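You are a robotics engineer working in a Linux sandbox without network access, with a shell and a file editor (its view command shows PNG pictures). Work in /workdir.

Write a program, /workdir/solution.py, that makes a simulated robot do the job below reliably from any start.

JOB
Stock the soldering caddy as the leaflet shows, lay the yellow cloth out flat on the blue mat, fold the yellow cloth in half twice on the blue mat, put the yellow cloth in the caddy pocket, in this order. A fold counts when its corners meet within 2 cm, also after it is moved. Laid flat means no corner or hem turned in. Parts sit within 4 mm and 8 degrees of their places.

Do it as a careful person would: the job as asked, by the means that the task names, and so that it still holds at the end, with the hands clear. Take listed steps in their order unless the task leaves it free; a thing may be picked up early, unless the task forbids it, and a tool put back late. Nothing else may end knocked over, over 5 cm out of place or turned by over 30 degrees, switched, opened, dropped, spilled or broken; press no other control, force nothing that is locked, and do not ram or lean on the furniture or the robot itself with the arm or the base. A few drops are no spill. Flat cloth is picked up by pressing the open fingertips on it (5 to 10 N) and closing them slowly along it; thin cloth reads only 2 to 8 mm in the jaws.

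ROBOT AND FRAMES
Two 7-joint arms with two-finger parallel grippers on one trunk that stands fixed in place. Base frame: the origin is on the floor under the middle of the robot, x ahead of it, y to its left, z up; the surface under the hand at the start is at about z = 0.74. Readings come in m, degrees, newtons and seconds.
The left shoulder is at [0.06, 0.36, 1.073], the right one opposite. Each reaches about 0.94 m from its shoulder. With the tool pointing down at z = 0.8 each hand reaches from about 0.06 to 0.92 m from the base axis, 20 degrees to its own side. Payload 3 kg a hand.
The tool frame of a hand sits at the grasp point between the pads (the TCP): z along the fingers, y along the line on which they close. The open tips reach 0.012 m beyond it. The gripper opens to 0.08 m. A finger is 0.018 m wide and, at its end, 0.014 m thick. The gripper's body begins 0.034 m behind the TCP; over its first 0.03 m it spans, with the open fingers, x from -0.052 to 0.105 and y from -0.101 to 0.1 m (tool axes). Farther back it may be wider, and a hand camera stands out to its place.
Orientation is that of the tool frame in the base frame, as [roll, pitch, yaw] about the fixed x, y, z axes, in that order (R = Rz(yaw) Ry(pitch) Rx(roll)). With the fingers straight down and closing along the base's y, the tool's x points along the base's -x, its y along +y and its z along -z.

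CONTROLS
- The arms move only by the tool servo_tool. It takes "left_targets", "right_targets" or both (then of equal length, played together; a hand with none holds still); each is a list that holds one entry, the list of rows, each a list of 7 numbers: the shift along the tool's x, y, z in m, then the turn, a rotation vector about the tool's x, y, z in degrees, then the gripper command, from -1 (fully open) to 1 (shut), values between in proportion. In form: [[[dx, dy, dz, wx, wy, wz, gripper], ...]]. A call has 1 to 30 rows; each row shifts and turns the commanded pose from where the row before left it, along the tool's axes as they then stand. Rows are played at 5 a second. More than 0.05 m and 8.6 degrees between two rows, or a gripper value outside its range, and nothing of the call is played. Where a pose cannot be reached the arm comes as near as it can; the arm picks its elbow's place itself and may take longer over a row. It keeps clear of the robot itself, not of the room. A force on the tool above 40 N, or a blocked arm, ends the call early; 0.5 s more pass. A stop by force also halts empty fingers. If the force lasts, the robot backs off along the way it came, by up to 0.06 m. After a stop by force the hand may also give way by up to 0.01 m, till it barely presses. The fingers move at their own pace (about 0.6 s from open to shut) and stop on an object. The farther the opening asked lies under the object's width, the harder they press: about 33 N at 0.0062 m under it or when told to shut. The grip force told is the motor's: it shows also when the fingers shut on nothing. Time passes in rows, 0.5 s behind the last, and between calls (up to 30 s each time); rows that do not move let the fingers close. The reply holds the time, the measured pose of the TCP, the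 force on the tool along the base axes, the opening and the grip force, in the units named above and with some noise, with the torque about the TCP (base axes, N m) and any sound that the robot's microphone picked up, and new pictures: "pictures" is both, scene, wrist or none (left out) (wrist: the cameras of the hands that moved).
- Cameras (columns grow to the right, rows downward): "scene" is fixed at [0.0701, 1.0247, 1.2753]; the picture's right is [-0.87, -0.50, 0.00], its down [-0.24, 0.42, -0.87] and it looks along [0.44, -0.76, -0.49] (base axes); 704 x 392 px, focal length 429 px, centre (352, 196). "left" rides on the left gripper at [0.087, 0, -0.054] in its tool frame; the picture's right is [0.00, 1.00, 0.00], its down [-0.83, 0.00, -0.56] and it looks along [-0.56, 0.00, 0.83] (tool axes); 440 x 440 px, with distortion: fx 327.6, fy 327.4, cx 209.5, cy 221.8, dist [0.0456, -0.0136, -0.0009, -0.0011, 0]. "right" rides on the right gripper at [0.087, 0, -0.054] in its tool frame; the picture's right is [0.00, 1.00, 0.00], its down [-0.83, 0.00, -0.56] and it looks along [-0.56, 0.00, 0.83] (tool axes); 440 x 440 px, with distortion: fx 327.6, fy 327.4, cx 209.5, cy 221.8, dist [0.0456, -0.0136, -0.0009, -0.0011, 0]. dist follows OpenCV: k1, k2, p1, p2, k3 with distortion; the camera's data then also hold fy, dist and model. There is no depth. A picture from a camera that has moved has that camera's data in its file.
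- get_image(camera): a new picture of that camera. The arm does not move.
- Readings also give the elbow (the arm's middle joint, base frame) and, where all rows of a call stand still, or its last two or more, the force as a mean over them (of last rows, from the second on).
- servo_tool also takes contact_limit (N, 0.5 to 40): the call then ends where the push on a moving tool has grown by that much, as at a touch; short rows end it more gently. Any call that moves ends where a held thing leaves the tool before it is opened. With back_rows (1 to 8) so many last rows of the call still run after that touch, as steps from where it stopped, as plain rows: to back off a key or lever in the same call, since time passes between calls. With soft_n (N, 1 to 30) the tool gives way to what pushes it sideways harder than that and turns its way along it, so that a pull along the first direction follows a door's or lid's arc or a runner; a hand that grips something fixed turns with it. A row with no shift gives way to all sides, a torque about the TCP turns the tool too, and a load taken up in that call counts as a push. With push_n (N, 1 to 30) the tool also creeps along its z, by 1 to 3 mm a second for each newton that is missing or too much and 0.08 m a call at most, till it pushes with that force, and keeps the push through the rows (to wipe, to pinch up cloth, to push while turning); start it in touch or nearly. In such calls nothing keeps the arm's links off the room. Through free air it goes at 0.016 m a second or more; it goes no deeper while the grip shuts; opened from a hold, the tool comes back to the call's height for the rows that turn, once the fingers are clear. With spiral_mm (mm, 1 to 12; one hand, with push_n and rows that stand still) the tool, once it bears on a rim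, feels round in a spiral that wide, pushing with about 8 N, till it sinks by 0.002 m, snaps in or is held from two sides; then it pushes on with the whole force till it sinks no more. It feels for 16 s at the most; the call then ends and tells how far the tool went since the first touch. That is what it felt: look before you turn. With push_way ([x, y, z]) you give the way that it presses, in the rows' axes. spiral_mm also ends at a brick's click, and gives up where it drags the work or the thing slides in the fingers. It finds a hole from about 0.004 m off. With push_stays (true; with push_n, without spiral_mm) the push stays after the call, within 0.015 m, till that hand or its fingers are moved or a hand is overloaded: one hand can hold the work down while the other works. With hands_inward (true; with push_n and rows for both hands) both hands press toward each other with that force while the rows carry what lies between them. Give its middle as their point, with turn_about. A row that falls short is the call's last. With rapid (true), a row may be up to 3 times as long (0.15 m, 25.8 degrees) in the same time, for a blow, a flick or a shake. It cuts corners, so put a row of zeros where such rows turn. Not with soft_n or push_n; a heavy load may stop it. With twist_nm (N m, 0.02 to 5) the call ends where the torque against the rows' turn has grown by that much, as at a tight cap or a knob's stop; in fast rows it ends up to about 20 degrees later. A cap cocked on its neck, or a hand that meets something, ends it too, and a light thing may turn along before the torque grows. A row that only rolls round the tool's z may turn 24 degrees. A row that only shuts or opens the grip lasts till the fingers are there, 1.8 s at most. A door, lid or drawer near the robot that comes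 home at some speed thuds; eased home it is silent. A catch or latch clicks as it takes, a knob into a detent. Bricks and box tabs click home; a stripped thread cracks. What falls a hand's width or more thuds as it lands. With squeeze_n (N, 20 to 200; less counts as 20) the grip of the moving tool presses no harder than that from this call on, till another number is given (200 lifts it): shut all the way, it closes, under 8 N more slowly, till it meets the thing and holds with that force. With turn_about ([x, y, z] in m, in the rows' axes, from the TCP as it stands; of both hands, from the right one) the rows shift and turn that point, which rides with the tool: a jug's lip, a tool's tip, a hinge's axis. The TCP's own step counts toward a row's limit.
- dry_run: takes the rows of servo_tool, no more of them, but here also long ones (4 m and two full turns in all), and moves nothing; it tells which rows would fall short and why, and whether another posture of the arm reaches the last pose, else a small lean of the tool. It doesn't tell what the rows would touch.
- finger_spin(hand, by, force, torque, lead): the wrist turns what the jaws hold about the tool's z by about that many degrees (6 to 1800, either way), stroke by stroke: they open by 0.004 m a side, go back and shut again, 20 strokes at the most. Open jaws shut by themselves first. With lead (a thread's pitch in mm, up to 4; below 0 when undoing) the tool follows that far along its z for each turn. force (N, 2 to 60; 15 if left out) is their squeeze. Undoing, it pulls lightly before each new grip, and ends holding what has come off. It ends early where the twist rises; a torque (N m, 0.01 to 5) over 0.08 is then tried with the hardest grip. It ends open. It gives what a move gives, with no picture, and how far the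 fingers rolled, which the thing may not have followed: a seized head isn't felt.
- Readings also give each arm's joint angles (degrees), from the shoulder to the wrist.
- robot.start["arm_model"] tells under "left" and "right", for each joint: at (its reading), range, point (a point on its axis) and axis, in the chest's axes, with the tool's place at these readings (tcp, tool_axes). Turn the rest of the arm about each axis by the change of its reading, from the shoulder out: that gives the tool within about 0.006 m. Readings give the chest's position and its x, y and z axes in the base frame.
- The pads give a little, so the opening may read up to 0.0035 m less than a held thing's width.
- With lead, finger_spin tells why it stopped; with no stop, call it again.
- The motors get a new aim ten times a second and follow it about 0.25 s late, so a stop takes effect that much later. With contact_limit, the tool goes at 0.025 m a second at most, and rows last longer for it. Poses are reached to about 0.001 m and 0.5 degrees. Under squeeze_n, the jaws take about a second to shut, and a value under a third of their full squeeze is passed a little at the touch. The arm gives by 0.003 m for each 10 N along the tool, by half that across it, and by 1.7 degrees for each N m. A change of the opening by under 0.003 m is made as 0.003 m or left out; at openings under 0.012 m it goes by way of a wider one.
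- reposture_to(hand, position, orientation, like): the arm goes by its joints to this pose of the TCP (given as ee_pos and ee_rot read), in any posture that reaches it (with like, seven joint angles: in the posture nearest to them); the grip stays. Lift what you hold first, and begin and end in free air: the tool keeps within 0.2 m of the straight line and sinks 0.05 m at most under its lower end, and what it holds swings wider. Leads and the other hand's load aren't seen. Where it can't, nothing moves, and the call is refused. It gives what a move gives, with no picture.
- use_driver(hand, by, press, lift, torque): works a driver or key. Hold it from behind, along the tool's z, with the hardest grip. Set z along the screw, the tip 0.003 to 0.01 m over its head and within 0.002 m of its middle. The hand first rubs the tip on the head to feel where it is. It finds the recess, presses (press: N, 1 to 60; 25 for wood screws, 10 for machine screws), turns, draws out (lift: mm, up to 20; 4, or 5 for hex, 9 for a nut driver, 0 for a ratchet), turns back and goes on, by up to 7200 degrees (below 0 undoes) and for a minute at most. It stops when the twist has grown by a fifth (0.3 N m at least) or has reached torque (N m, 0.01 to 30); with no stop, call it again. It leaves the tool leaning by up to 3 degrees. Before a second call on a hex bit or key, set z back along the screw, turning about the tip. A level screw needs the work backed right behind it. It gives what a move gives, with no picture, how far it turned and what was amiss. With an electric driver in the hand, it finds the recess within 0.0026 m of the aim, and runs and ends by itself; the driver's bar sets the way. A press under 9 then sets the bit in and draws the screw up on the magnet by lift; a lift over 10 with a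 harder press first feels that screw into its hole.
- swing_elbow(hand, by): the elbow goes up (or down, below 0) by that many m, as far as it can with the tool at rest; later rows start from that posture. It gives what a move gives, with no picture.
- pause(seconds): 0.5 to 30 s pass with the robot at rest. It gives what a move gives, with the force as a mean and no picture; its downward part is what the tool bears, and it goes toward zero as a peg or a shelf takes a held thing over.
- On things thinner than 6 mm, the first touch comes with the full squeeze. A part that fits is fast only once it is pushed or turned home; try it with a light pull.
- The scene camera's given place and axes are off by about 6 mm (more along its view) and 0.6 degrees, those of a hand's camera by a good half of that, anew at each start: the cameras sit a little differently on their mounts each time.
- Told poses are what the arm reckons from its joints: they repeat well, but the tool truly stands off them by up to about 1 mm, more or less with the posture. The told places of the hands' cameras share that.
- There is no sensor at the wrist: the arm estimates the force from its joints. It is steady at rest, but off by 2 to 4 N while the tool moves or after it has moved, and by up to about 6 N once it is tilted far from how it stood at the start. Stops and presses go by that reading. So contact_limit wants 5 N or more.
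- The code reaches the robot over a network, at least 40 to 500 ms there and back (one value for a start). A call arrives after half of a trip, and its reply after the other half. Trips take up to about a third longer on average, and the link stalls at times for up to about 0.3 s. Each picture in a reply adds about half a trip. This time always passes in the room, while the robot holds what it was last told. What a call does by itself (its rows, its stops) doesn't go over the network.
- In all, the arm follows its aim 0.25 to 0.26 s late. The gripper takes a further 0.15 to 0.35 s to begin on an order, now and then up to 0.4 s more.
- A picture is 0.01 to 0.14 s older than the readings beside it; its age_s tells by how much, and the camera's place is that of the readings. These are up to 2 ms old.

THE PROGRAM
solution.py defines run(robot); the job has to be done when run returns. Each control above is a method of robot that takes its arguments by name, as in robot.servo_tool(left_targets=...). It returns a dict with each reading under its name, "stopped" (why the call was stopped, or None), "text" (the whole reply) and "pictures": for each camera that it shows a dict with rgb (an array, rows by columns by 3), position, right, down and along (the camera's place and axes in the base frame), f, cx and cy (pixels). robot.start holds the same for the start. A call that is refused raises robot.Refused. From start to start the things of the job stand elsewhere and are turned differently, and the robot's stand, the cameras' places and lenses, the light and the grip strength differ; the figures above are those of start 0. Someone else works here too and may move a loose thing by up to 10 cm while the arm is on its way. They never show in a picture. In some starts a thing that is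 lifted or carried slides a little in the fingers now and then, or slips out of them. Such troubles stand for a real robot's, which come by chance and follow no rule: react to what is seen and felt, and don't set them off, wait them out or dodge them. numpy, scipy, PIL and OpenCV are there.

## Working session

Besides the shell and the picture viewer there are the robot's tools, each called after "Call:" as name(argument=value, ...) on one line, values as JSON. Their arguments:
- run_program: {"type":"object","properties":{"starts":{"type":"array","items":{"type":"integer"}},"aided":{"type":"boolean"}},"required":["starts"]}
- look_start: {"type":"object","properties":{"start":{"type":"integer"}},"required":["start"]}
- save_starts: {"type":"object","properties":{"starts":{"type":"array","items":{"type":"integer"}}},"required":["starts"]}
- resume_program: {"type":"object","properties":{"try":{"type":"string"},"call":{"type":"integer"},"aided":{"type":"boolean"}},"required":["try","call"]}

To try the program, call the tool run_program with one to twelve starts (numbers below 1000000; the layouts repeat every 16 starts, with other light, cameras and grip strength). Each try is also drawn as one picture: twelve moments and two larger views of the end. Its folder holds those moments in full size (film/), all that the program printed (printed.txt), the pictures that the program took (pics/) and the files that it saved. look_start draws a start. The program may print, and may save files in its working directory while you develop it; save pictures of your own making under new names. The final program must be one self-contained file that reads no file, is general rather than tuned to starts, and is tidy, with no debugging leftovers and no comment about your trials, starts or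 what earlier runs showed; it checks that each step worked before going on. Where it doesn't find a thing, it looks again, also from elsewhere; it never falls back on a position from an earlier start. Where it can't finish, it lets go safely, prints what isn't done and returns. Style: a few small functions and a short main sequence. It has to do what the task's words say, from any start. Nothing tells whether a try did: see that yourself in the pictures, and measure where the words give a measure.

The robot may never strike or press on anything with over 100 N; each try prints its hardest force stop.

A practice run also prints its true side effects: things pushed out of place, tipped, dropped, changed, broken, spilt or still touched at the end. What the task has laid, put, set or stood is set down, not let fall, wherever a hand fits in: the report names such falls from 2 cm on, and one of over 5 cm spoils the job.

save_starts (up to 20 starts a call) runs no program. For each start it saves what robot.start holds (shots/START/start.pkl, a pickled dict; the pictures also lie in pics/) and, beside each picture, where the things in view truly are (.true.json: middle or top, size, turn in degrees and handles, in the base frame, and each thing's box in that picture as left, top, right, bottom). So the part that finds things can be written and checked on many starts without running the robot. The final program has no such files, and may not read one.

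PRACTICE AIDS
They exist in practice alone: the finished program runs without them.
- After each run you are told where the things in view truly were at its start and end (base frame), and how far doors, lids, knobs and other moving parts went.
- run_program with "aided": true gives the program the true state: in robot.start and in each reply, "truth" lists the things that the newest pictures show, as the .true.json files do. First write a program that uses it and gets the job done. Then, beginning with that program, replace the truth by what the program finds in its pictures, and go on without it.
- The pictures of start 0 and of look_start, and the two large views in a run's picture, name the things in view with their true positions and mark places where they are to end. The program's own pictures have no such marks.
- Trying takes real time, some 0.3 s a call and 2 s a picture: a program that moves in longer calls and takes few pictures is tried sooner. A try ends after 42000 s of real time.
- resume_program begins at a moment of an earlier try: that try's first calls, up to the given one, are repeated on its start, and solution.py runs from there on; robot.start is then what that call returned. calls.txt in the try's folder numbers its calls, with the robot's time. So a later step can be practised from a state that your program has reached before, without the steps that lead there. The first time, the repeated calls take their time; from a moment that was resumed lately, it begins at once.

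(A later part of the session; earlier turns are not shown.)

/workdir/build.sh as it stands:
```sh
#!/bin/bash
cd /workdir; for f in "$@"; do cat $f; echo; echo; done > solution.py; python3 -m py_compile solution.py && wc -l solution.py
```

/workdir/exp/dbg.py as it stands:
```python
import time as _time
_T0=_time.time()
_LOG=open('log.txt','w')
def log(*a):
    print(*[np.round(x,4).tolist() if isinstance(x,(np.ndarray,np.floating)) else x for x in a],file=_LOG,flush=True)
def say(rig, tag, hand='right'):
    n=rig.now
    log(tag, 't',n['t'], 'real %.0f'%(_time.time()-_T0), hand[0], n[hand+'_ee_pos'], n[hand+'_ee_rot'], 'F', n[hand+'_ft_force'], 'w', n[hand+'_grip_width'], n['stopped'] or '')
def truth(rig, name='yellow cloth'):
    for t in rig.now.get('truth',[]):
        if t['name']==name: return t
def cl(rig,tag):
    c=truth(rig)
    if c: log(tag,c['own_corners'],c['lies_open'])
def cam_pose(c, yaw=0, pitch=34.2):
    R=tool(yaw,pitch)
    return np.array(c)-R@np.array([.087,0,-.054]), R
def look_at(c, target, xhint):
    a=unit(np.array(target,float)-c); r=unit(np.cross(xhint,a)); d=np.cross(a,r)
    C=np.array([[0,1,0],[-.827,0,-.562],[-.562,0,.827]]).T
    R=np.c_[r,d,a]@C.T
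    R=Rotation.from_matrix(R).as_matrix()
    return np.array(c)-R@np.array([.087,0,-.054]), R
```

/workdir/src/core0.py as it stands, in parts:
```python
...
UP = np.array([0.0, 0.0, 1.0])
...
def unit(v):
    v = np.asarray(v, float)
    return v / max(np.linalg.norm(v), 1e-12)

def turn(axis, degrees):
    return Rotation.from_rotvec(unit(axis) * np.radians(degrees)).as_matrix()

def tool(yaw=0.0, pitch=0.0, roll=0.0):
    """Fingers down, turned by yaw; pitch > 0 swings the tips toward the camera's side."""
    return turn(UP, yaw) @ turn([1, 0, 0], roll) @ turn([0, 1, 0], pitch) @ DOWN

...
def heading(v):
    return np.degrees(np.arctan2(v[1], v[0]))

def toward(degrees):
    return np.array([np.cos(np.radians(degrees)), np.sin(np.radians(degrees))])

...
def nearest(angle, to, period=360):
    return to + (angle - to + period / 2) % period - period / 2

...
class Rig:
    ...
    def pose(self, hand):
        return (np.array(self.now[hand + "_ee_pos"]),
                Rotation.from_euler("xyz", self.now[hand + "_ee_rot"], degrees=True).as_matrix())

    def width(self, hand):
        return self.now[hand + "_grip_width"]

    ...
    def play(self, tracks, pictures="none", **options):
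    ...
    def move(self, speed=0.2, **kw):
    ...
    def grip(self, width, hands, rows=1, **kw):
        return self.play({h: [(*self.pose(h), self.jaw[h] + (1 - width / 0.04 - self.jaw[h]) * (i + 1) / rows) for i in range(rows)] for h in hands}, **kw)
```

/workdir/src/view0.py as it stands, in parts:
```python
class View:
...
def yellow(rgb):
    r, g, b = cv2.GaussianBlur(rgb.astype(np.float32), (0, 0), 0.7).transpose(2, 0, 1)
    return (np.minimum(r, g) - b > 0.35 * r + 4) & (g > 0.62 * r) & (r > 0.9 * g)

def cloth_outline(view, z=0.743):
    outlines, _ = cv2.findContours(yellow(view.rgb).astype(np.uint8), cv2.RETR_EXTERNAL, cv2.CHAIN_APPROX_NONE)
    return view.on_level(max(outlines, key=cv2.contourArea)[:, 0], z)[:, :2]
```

View /workdir/v/m.png

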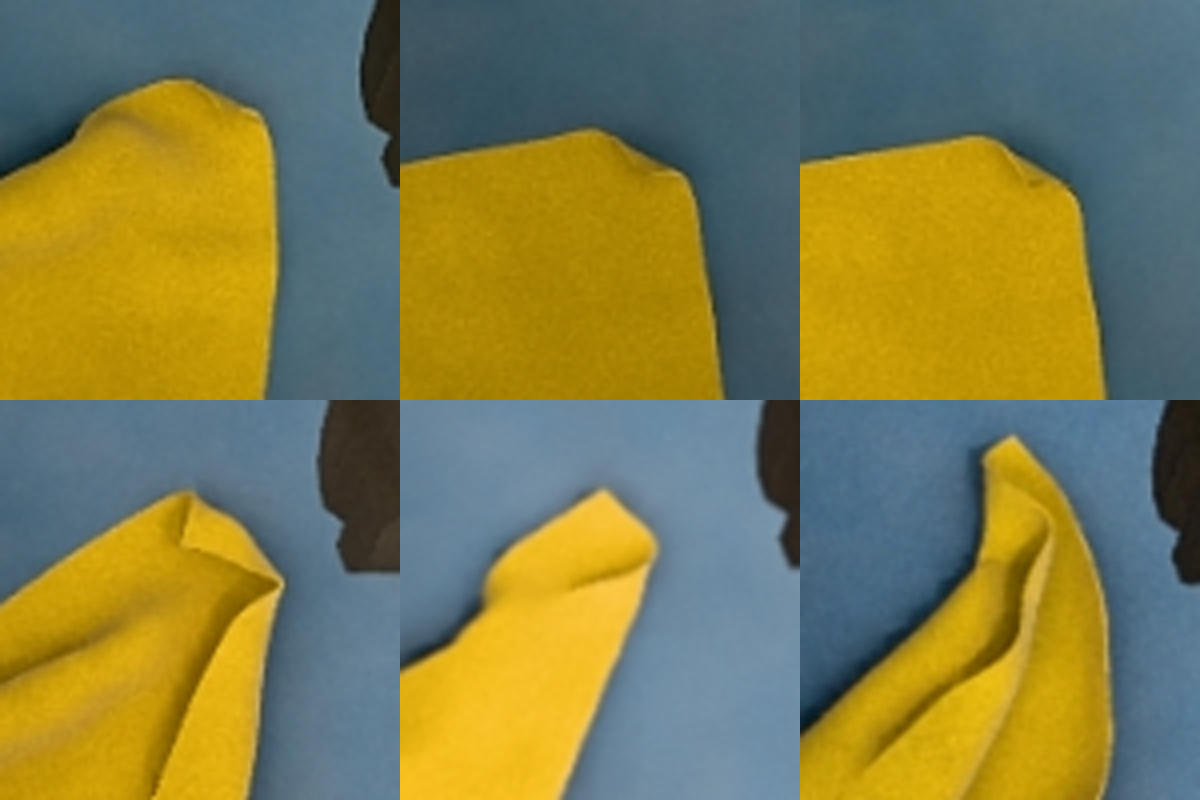

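```bash
cd /workdir
cat > exp/e6.py <<'EOF'
L=.28; MAT=.74
def at(xy,z): return np.array([xy[0],xy[1],MAT+z])
def lens(c,yaw,dip):
    R=tool(yaw,34.2-90+dip); return np.array(c)-R@np.array([.087,0,-.054]),R
def watch(p,yaw,dist,dip=0):
    d=np.r_[toward(yaw)*np.cos(np.radians(dip)),-np.sin(np.radians(dip))]
    return lens(np.array(p)-d*dist,yaw,dip)
def snap(rig,hand,wait=0):
    if wait: rig.now=rig.robot.pause(seconds=wait)
    r=rig.robot.get_image(camera=hand)
    if 'truth' in r: rig.now['truth']=r['truth']
    return View(r['pictures'][hand])
def contour(view):
    outlines,_=cv2.findContours(yellow(view.rgb).astype(np.uint8),cv2.RETR_EXTERNAL,cv2.CHAIN_APPROX_NONE)
    return max(outlines,key=cv2.contourArea)[:,0]
def upright(view,p):
    rays=view.rays(contour(view)); n=unit((p-view.at)*[1,1,0])
    return view.at+rays*(((p-view.at)@n)/(rays@n))[:,None], np.array([-n[1],n[0],0])
def meet(origins,points):
    A=[np.eye(3)-np.outer(unit(p-o),unit(p-o)) for o,p in zip(origins,points)]
    x=np.linalg.solve(sum(A),sum(a@o for a,o in zip(A,origins)))
    return x,max(np.linalg.norm(a@(x-o)) for a,o in zip(A,origins))
def lowest(view,p):
    o,side=upright(view,p); z=o[:,2].min(); tip=o[o[:,2]<z+.0015].mean(0)
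    band=o[abs(o[:,2]-z-.022)<.003]@side; band=band[abs(band-tip@side)<.05]
    return tip,np.ptp(band) if len(band) else .05,band.mean()-tip@side if len(band) else 0,side
def corners(rig): return np.array(truth(rig)['own_corners'])
def run(robot):
    rig=Rig(robot)
    allt={t['name']:t for t in robot.start['truth']}
    bx,by,_=allt['caddy board']['centre']; x0=bx-.185; ye=by-.25
    over=cam_pose([x0+.25,ye-.2,1.22],0,34)
    S=np.array([max(.47,x0+.17),ye-.07]); HL=-90; HR=85
    rig.move(speed=.24,right=over,left=watch(at(S,.36),HL,.40))
    for k in range(3):
        o=cloth_outline(snap(rig,'right'),.755); m=o.mean(0); g=m+toward(-120+100*k)*.025
        rig.move(speed=.24,right=[(at(g,.11),tool(0),.07),(at(g,.04),None)])
        rig.play({'right':[(*rig.pose('right'),j) for j in np.r_[[-.75]*5,np.linspace(-.75,1,7)[1:]]]},push_n=5); say(rig,'heap')
        if rig.width('right')>.001: break
        rig.move(speed=.24,right=over+(.08,))
    top=at(S,.60)
    rig.move(speed=.22,right=[(at(g,.2),None),(top,tool(0))]); say(rig,'hang'); say(rig,'','left')
    obs=[]
    for a in (0,60,120):
        if a: rig.move(right=(top,tool(a)))
        v=snap(rig,'left',.8); tip,w,mid,side=lowest(v,top); T=turn(UP,-a)
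        obs.append((top+T@(v.at-top),top+T@(tip-top),w,T@side)); log('view',a,tip,w,mid); cl(rig,'  true')
    tip,err=meet([o[0] for o in obs],[o[1] for o in obs])
    phi=min(range(0,180,3),key=lambda f: sum((o[2]-.003-max(q[2] for q in obs)*abs(o[3][:2]@toward(f)))**2 for o in obs))
    a=nearest(HL-phi,70,180); tip=top+turn(UP,a)@(tip-top); log('tip',tip,err,phi,a)
    goal=at(S,.30); top=top+(goal-tip)
    rig.move(right=(top,tool(a)),left=watch(goal,HL-28,.27)); say(rig,'present'); say(rig,'','left')
    v1=snap(rig,'left',1); rig.move(left=watch(goal,HL+28,.27)); v2=snap(rig,'left')
    tip,err=meet([v1.at,v2.at],[lowest(v,goal)[0] for v in (v1,v2)]); log('tip',tip,err); cl(rig,'  true')
    R=tool(HL,-120); g=tip+UP*.013+R[:,2]*.002
    rig.move(left=[(g-R[:,2]*.08,R,.05),(g-R[:,2]*.03,None),(g-R[:,2]*.01,None),(g,None)],pictures='both'); say(rig,'near','left')
    rig.grip(0,['left'],pictures='wrist'); say(rig,'A','left'); cl(rig,'  true')
    if rig.width('left')<.001: return
    hold=at(S+[0,.04],.56); pr=rig.pose('right')[0]
    rig.move(left=[(g+[0,.05,.08],tool(HL,-60)),(hold,tool(HL,0))],right=[((pr+at(S+[0,-.14],.42))/2,None),(at(S+[0,-.14],.42),None)]); say(rig,'swap','left')
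    rig.grip(.06,['right'])
    rig.move(right=[(at(S+[0,-.25],.46),None,.08),watch(hold-UP*.22,HR,.36,15)]); say(rig,'watch')
    for a in (-90,-60,-30,0,30,60):
        rig.move(left=(hold,tool(a))); v=snap(rig,'right',.7); C=corners(rig)-hold; log('scan',a,C@turn(UP,a))
    say(rig,'scanned','left')
    C=C@turn(UP,a); d=np.linalg.norm(C,axis=1); side=[i for i in range(4) if .2<d[i]<.31]; mid=(np.array(truth(rig)['centre'])-hold)@turn(UP,a)
    if not side: return
    b=max(side,key=lambda i: np.linalg.norm((C[i]-mid)[:2])); az=heading(C[b]-mid)
    a=np.clip(nearest(HR+180-az,-85),-235,70); log('B',b,az,a)
    rig.move(left=(hold,tool(a))); snap(rig,'right',1.); Bp=corners(rig)[b]
    R=tool(HR,-90); g=Bp+R[:,2]*.008+UP*.012
    rig.move(right=[(g-R[:,2]*.08,R,.045),(g-R[:,2]*.03,None),(g-R[:,2]*.01,None),(g,None)],pictures='both'); say(rig,'near')
    rig.grip(0,['right'],pictures='wrist'); say(rig,'B'); cl(rig,'  true')
    if rig.width('right')<.001: return
    half=(np.linalg.norm(g-hold)-.003)/2; u=toward(12); v=toward(102)
    near=np.array([x0+.025,ye-.095])-v*L/2+u*.015; far=near+u*.31
    rig.move(left=(hold-UP*.03,tool(-78)),right=(at(hold[:2]-v*.18,.4),tool(102,-45)))
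    path=[(far,.33),(far,.28),(near+u*.04,.035),(near,.02)]
    rig.move(speed=.15,left=[(at(m+v*half,z),tool(-78)) for m,z in path[:1]],right=[(at(m-v*half,z),tool(102)) for m,z in path[:1]],pictures='both'); cl(rig,'  hang2')
    rig.move(speed=.15,left=[(at(m+v*half,z),tool(-78)) for m,z in path[1:]],right=[(at(m-v*half,z),tool(102)) for m,z in path[1:]],pictures='wrist')
    rig.grip(.02,['left','right'])
    rig.move(**{h:[(rig.pose(h)[0]+[*-u*.02,.004],None),(rig.pose(h)[0]+[*-u*.03,.08],None)] for h in ('left','right')})
    rig.move(speed=.24,right=over+(.08,),left=(at([x0+.2,ye+.2],.3),tool(-60),.08)); snap(rig,'right'); cl(rig,'end'); say(rig,'end')
EOF
./build.sh src/core0.py src/view0.py exp/dbg.py exp/e6.py
```

```text
244 solution.py
```

Call:
run_program(starts=[0,2,5,7,9,13], aided=true)

```text
start 0: the program ran to its end; ended at 74 s after 46 calls; force stops 0; side effects: wiper is still touched; picture: runs/008_start0/film.png
truly, at the start (base frame, m): cleaner bottle middle [0.698, 0.386, 0.796], turned -94.0 degrees; flux bottle middle [0.765, 0.28, 0.78], turned 42.0 degrees; solder paste jar middle [0.619, 0.386, 0.772], turned -90.0 degrees; solder tube middle [0.535, 0.329, 0.789], turned -87.0 degrees; tip tinner pot middle [0.555, 0.386, 0.767], turned -90.0 degrees; solder mask bottle middle [0.407, 0.283, 0.752], turned 90.0 degrees; swab box middle [0.486, 0.417, 0.788], turned 84.0 degrees; braid box middle [0.491, 0.32, 0.776], turned -90.0 degrees; yellow cloth middle [0.544, -0.3, 0.756], its own corners [[0.636, -0.247, 0.742], [0.602, -0.327, 0.741], [0.504, -0.332, 0.741], [0.467, -0.223, 0.741]], 32% lying open; blue mat top [0.795, 0.095, 0.74], turned 90.0 degrees; caddy pocket top [0.585, 0.041, 0.754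], turned -90.0 degrees; soldering caddy middle [0.585, 0.104, 0.761], turned -90.0 degrees; caddy board middle [0.585, 0.17, 0.75], turned -90.0 degrees; caddy leaflet middle [0.909, -0.014, 0.873], turned -92.0 degrees
truly, at the end (base frame, m): cleaner bottle middle [0.698, 0.386, 0.796], turned -94.0 degrees; flux bottle middle [0.765, 0.28, 0.78], turned 42.0 degrees; solder paste jar middle [0.619, 0.386, 0.772], turned -90.0 degrees; solder tube middle [0.535, 0.329, 0.789], turned -87.0 degrees; tip tinner pot middle [0.555, 0.386, 0.767], turned -90.0 degrees; solder mask bottle middle [0.407, 0.283, 0.752], turned 90.0 degrees; swab box middle [0.486, 0.417, 0.788], turned 84.0 degrees; braid box middle [0.491, 0.32, 0.776], turned -90.0 degrees; yellow cloth middle [0.573, -0.088, 1.111], its own corners [[0.545, -0.085, 1.063], [0.556, -0.087, 1.294], [0.586, -0.051, 1.03], [0.563, -0.044, 0.928]], 15% lying open; blue mat top [0.795, 0.095, 0.74], turned 90.0 degrees; caddy pocket top [0.585, 0.041, 0.754], turned -90.0 degrees; soldering caddy middle [0.585, 0.104, 0.761], turned -90.0 degrees; caddy leaflet middle [0.909, -0.014, 0.873], turned -92.0 degrees; caddy board middle [0.585, 0.17, 0.75], turned -90.0 degrees
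truly, parts that move: brown carton left bottom flap turns from 90 (shut) to 0 (open) degrees: 0 at the start, 0 to 0 on the way, 0 at the end

start 2: the program ran to its end; ended at 106 s after 53 calls; force stops 0; side effects: none; picture: runs/008_start2/film.png
truly, at the start (base frame, m): cleaner bottle middle [0.662, 0.561, 0.796], turned 57.0 degrees; flux bottle middle [0.697, 0.436, 0.78], turned -138.0 degrees; solder paste jar middle [0.571, 0.524, 0.772], turned -102.0 degrees; solder tube middle [0.462, 0.589, 0.779], turned 14.0 degrees; tip tinner pot middle [0.505, 0.536, 0.767], turned -90.0 degrees; solder mask bottle middle [0.591, 0.586, 0.776], turned 178.0 degrees; swab box middle [0.417, 0.637, 0.752], turned 169.0 degrees; braid box middle [0.359, 0.456, 0.749], turned 122.0 degrees; yellow cloth middle [0.565, -0.078, 0.758], its own corners [[0.669, -0.064, 0.745], [0.614, -0.122, 0.741], [0.529, -0.1, 0.741], [0.509, 0.001, 0.741]], 29% lying open; blue mat top [0.745, 0.245, 0.74], turned 90.0 degrees; caddy pocket top [0.535, 0.191, 0.754], turned -90.0 degrees; soldering caddy middle [0.535, 0.254, 0.761], turned -90.0 degrees; caddy board middle [0.535, 0.32, 0.75], turned -90.0 degrees; caddy leaflet middle [0.862, 0.332, 0.873], turned -91.0 degrees
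truly, at the end (base frame, m): cleaner bottle middle [0.662, 0.561, 0.796], turned 57.0 degrees; flux bottle middle [0.697, 0.436, 0.78], turned -138.0 degrees; solder paste jar middle [0.571, 0.524, 0.772], turned -102.0 degrees; solder tube middle [0.462, 0.589, 0.779], turned 14.0 degrees; tip tinner pot middle [0.505, 0.536, 0.767], turned -90.0 degrees; solder mask bottle middle [0.591, 0.586, 0.776], turned 178.0 degrees; swab box middle [0.417, 0.637, 0.752], turned 169.0 degrees; braid box middle [0.359, 0.456, 0.749], turned 122.0 degrees; yellow cloth middle [0.457, -0.224, 0.75], its own corners [[0.417, -0.288, 0.769], [0.393, -0.044, 0.759], [0.469, -0.249, 0.741], [0.577, -0.331, 0.741]], 37% lying open; blue mat top [0.745, 0.245, 0.74], turned 90.0 degrees; caddy pocket top [0.535, 0.191, 0.754], turned -90.0 degrees; soldering caddy middle [0.535, 0.254, 0.761], turned -90.0 degrees; caddy board middle [0.535, 0.32, 0.75], turned -90.0 degrees; caddy leaflet middle [0.862, 0.332, 0.873], turned -91.0 degrees
truly, parts that move: brown carton left top flap turns from 90 (shut) to 0 (open) degrees: 0 at the start, 0 to 0 on the way, 0 at the end

start 5: the program ran to its end; ended at 99 s after 53 calls; force stops 0; side effects: none; picture: runs/008_start5/film.png
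truly, at the start (base frame, m): cleaner bottle middle [0.585, 0.415, 0.796], turned -73.0 degrees; flux bottle middle [0.634, 0.287, 0.78], turned 59.0 degrees; solder paste jar middle [0.483, 0.384, 0.772], turned -107.0 degrees; solder tube middle [0.386, 0.319, 0.789], turned -96.0 degrees; tip tinner pot middle [0.334, 0.278, 0.763], turned -179.0 degrees; solder mask bottle middle [0.54, 0.324, 0.786], turned -116.0 degrees; swab box middle [0.38, 0.496, 0.761], turned 19.0 degrees; braid box middle [0.356, 0.384, 0.776], turned -178.0 degrees; yellow cloth middle [0.423, -0.243, 0.759], its own corners [[0.526, -0.217, 0.741], [0.47, -0.289, 0.741], [0.378, -0.267, 0.741], [0.434, -0.158, 0.785]], 27% lying open; blue mat top [0.695, 0.095, 0.74], turned 90.0 degrees; caddy pocket top [0.485, 0.041, 0.754], turned -90.0 degrees; soldering caddy middle [0.485, 0.104, 0.761], turned -90.0 degrees; caddy board middle [0.485, 0.17, 0.75], turned -90.0 degrees; caddy leaflet middle [0.821, 0.151, 0.873], turned -98.0 degrees
truly, at the end (base frame, m): cleaner bottle middle [0.585, 0.415, 0.796], turned -73.0 degrees; flux bottle middle [0.634, 0.287, 0.78], turned 59.0 degrees; solder paste jar middle [0.483, 0.384, 0.772], turned -107.0 degrees; solder tube middle [0.386, 0.319, 0.789], turned -96.0 degrees; tip tinner pot middle [0.334, 0.278, 0.763], turned -179.0 degrees; solder mask bottle middle [0.54, 0.324, 0.786], turned -116.0 degrees; swab box middle [0.38, 0.496, 0.761], turned 19.0 degrees; braid box middle [0.356, 0.384, 0.776], turned -178.0 degrees; yellow cloth middle [0.462, -0.344, 0.744], its own corners [[0.337, -0.175, 0.744], [0.369, -0.444, 0.741], [0.663, -0.414, 0.741], [0.398, -0.458, 0.742]], 50% lying open; blue mat top [0.695,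 0.095, 0.74], turned 90.0 degrees; caddy pocket top [0.485, 0.041, 0.754], turned -90.0 degrees; soldering caddy middle [0.485, 0.104, 0.761], turned -90.0 degrees; caddy board middle [0.485, 0.17, 0.75], turned -90.0 degrees; caddy leaflet middle [0.821, 0.151, 0.873], turned -98.0 degrees
truly, parts that move: brown carton left bottom flap turns from 90 (shut) to 0 (open) degrees: 0 at the start, 0 to 0 on the way, 0 at the end; brown carton left wall turns from 90 (shut) to 0 (open) degrees: 2 at the start, 2 to 2 on the way, 2 at the end; brown carton left top flap turns from 90 (shut) to 0 (open) degrees: 0 at the start, 0 to 0 on the way, 0 at the end

start 7: the program ran to its end; ended at 114 s after 53 calls; force stops 0; side effects: none; picture: runs/008_start7/film.png
truly, at the start (base frame, m): cleaner bottle middle [0.609, 0.383, 0.796], turned 0.0 degrees; flux bottle middle [0.635, 0.264, 0.78], turned -74.0 degrees; solder paste jar middle [0.462, 0.419, 0.772], turned -36.0 degrees; solder tube middle [0.504, 0.303, 0.789], turned 1.0 degrees; tip tinner pot middle [0.452, 0.328, 0.767], turned -155.0 degrees; solder mask bottle middle [0.296, 0.262, 0.752], turned 92.0 degrees; swab box middle [0.401, 0.405, 0.788], turned 99.0 degrees; braid box middle [0.37, 0.355, 0.776], turned -12.0 degrees; yellow cloth middle [0.539, -0.231, 0.759], its own corners [[0.642, -0.227, 0.755], [0.581, -0.289, 0.741], [0.487, -0.235, 0.741], [0.551, -0.141, 0.741]], 25% lying open; blue mat top [0.695, 0.095, 0.74], turned 90.0 degrees; caddy pocket top [0.485, 0.041, 0.754], turned -90.0 degrees; soldering caddy middle [0.485, 0.104, 0.761], turned -90.0 degrees; caddy board middle [0.485, 0.17, 0.75], turned -90.0 degrees; caddy leaflet middle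 [0.812, 0.01, 0.873], turned -83.0 degrees
truly, at the end (base frame, m): flux bottle middle [0.635, 0.264, 0.78], turned -74.0 degrees; solder paste jar middle [0.462, 0.419, 0.772], turned -36.0 degrees; tip tinner pot middle [0.452, 0.328, 0.767], turned -155.0 degrees; solder mask bottle middle [0.296, 0.262, 0.752], turned 92.0 degrees; swab box middle [0.401, 0.405, 0.788], turned 99.0 degrees; braid box middle [0.37, 0.355, 0.776], turned -12.0 degrees; yellow cloth middle [0.481, -0.305, 0.744], its own corners [[0.31, -0.207, 0.741], [0.369, -0.439, 0.741], [0.661, -0.392, 0.741], [0.544, -0.341, 0.743]], 67% lying open; caddy pocket top [0.485, 0.041, 0.754], turned -90.0 degrees; soldering caddy middle [0.485, 0.104, 0.761], turned -90.0 degrees; caddy board middle [0.485, 0.17, 0.75], turned -90.0 degrees; caddy leaflet middle [0.812, 0.01, 0.873], turned -83.0 degrees

start 9: the program ran to its end; ended at 100 s after 54 calls; force stops 0; side effects: none; picture: runs/008_start9/film.png
truly, at the start (base frame, m): cleaner bottle middle [0.607, 0.485, 0.76], turned -1.0 degrees; flux bottle middle [0.635, 0.283, 0.78], turned -162.0 degrees; solder paste jar middle [0.546, 0.367, 0.772], turned -179.0 degrees; solder tube middle [0.528, 0.412, 0.789], turned -64.0 degrees; tip tinner pot middle [0.453, 0.418, 0.767], turned 157.0 degrees; solder mask bottle middle [0.315, 0.461, 0.752], turned -105.0 degrees; swab box middle [0.391, 0.386, 0.788], turned -90.0 degrees; braid box middle [0.311, 0.388, 0.749], turned 65.0 degrees; yellow cloth middle [0.54, -0.257, 0.757], its own corners [[0.653, -0.233, 0.741], [0.583, -0.3, 0.741], [0.447, -0.271, 0.744], [0.565, -0.203, 0.764]], 26% lying open; blue mat top [0.695, 0.095, 0.74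], turned 90.0 degrees; caddy pocket top [0.485, 0.041, 0.754], turned -90.0 degrees; soldering caddy middle [0.485, 0.104, 0.761], turned -90.0 degrees; caddy leaflet middle [0.805, 0.22, 0.873], turned -83.0 degrees; caddy board middle [0.485, 0.17, 0.75], turned -90.0 degrees
truly, at the end (base frame, m): cleaner bottle middle [0.607, 0.485, 0.76], turned -1.0 degrees; flux bottle middle [0.635, 0.283, 0.78], turned -162.0 degrees; solder paste jar middle [0.546, 0.367, 0.772], turned -179.0 degrees; solder tube middle [0.528, 0.412, 0.789], turned -64.0 degrees; tip tinner pot middle [0.453, 0.418, 0.767], turned 157.0 degrees; solder mask bottle middle [0.315, 0.461, 0.752], turned -105.0 degrees; swab box middle [0.391, 0.386, 0.788], turned -90.0 degrees; braid box middle [0.311, 0.388, 0.749], turned 65.0 degrees; yellow cloth middle [0.485, -0.298, 0.744], its own corners [[0.332, -0.225, 0.769], [0.583, -0.269, 0.741], [0.66, -0.391, 0.741], [0.369, -0.442, 0.741]], 71% lying open; blue mat top [0.695, 0.095, 0.74], turned 90.0 degrees; caddy pocket top [0.485, 0.041, 0.754], turned -90.0 degrees; logger box middle [0.425, -0.61, 0.76], turned -87.0 degrees; brown carton left bottom flap middle [0.385, -0.77, 0.748], turned to 0.0 degrees (shut 90.0, open 0.0); brown carton left wall middle [0.465, -0.77, 0.748], turned to 2.0 degrees (shut 90.0, open 0.0); soldering caddy middle [0.485, 0.104, 0.761], turned -90.0 degrees; caddy board middle [0.485, 0.17, 0.75], turned -90.0 degrees
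truly, parts that move: brown carton left bottom flap turns from 90 (shut) to 0 (open) degrees: 0 at the start, 0 to 0 on the way, 0 at the end; brown carton left wall turns from 90 (shut) to 0 (open) degrees: 2 at the start, 2 to 2 on the way, 2 at the end; brown carton front bottom flap turns from 90 (shut) to 0 (open) degrees: 0 at the start, 0 to 0 on the way, 0 at the end

start 13: the program ran to its end; ended at 112 s after 53 calls; force stops 0; side effects: none; picture: runs/008_start13/film.png
truly, at the start (base frame, m): cleaner bottle middle [0.745, 0.404, 0.76], turned 88.0 degrees; flux bottle middle [0.685, 0.239, 0.78], turned 94.0 degrees; solder paste jar middle [0.537, 0.326, 0.772], turned -156.0 degrees; solder tube middle [0.42, 0.435, 0.779], turned 99.0 degrees; tip tinner pot middle [0.505, 0.386, 0.767], turned -90.0 degrees; solder mask bottle middle [0.614, 0.414, 0.786], turned 162.0 degrees; swab box middle [0.432, 0.38, 0.788], turned -47.0 degrees; braid box middle [0.441, 0.32, 0.776], turned -90.0 degrees; yellow cloth middle [0.567, -0.191, 0.759], its own corners [[0.673, -0.178, 0.741], [0.602, -0.247, 0.741], [0.518, -0.182, 0.741], [0.623, -0.124, 0.755]], 27% lying open; blue mat top [0.745, 0.095, 0.74], turned 90.0 degrees; caddy pocket top [0.535, 0.041, 0.754], turned -90.0 degrees; soldering caddy middle [0.535, 0.104, 0.761], turned -90.0 degrees; caddy board middle [0.535, 0.17, 0.75], turned -90.0 degrees; caddy leaflet middle [0.871, 0.167, 0.873], turned -91.0 degrees
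truly, at the end (base frame, m): cleaner bottle middle [0.745, 0.404, 0.76], turned 88.0 degrees; flux bottle middle [0.685, 0.239, 0.78], turned 94.0 degrees; solder paste jar middle [0.537, 0.326, 0.772], turned -156.0 degrees; solder tube middle [0.42, 0.435, 0.779], turned 99.0 degrees; tip tinner pot middle [0.505, 0.386, 0.767], turned -90.0 degrees; solder mask bottle middle [0.614, 0.414, 0.786], turned 162.0 degrees; swab box middle [0.432, 0.38, 0.788], turned -47.0 degrees; braid box middle [0.441, 0.32, 0.776], turned -90.0 degrees; yellow cloth middle [0.733, -0.287, 0.753], its own corners [[0.706, -0.133, 0.756], [0.699, -0.17, 0.741], [0.748, -0.426, 0.741], [0.725, -0.289, 0.765]], 28% lying open; blue mat top [0.745, 0.095, 0.74], turned 90.0 degrees; caddy pocket top [0.535, 0.041, 0.754], turned -90.0 degrees; soldering caddy middle [0.535, 0.104, 0.761], turned -90.0 degrees; caddy board middle [0.535, 0.17, 0.75], turned -90.0 degrees; caddy leaflet middle [0.871, 0.167, 0.873], turned -91.0 degrees
```

```bash
cd /workdir && ls -la . src exp runs
```

```text
.:
total 72
drwxr-xr-x 10 agent agent  4096 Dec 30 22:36 .
drwxr-xr-x 22 root  root   4096 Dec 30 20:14 ..
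drwxr-xr-x  2 agent agent  4096 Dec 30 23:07 __pycache__
-rwxr-xr-x  1 agent agent   138 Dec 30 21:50 build.sh
drwxr-xr-x  2 agent agent  4096 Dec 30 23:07 exp
-rwxr-xr-x  1 agent agent  1135 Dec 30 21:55 m.py
drwxr-xr-x  2 agent agent  4096 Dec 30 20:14 pics
drwxr-xr-x 24 agent agent  4096 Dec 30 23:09 runs
-rwxr-xr-x  1 agent agent   933 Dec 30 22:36 seq.py
drwxr-xr-x 18 agent agent  4096 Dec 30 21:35 shots
-rw-r--r--  1 agent agent 12392 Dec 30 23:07 solution.py
drwxr-xr-x  2 agent agent  4096 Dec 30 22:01 src
drwxr-xr-x  3 agent agent  4096 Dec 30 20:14 start0
drwxr-xr-x  2 agent agent  4096 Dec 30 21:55 v

exp:
total 44
drwxr-xr-x  2 agent agent 4096 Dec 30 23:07 .
drwxr-xr-x 10 agent agent 4096 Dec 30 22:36 ..
-rw-r--r--  1 agent agent 1016 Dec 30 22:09 dbg.py
-rw-r--r--  1 agent agent 1275 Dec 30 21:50 e1.py
-rw-r--r--  1 agent agent 1867 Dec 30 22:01 e2.py
-rw-r--r--  1 agent agent 1538 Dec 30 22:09 e3.py
-rw-r--r--  1 agent agent 4166 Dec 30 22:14 e4.py
-rw-r--r--  1 agent agent 1366 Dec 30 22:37 e5.py
-rw-r--r--  1 agent agent 5503 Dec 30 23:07 e6.py

runs:
total 96
drwxr-xr-x 24 agent agent 4096 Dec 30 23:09 .
drwxr-xr-x 10 agent agent 4096 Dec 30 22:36 ..
drwxr-xr-x  4 agent agent 4096 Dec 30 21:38 002_start0
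drwxr-xr-x  4 agent agent 4096 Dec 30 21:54 003_start0
drwxr-xr-x  4 agent agent 4096 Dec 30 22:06 004_start1
drwxr-xr-x  4 agent agent 4096 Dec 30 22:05 004_start11
drwxr-xr-x  4 agent agent 4096 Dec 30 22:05 004_start15
drwxr-xr-x  4 agent agent 4096 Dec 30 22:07 004_start3
drwxr-xr-x  4 agent agent 4096 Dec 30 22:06 004_start4
drwxr-xr-x  4 agent agent 4096 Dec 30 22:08 004_start8
drwxr-xr-x  4 agent agent 4096 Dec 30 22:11 005_start0
drwxr-xr-x  4 agent agent 4096 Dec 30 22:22 006_start0
drwxr-xr-x  4 agent agent 4096 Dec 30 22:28 006_start12
drwxr-xr-x  4 agent agent 4096 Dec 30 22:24 006_start2
drwxr-xr-x  4 agent agent 4096 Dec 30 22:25 006_start5
drwxr-xr-x  4 agent agent 4096 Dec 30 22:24 006_start6
drwxr-xr-x  4 agent agent 4096 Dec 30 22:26 006_start8
drwxr-xr-x  4 agent agent 4096 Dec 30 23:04 007_start2
drwxr-xr-x  4 agent agent 4096 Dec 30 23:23 008_start0
drwxr-xr-x  4 agent agent 4096 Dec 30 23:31 008_start13
drwxr-xr-x  4 agent agent 4096 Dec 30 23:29 008_start2
drwxr-xr-x  4 agent agent 4096 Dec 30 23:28 008_start5
drwxr-xr-x  4 agent agent 4096 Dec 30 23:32 008_start7
drwxr-xr-x  4 agent agent 4096 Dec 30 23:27 008_start9

src:
total 20
drwxr-xr-x  2 agent agent 4096 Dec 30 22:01 .
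drwxr-xr-x 10 agent agent 4096 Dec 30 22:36 ..
-rw-r--r--  1 agent agent 4134 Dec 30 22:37 core0.py
-rw-r--r--  1 agent agent 1731 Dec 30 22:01 view0.py
```

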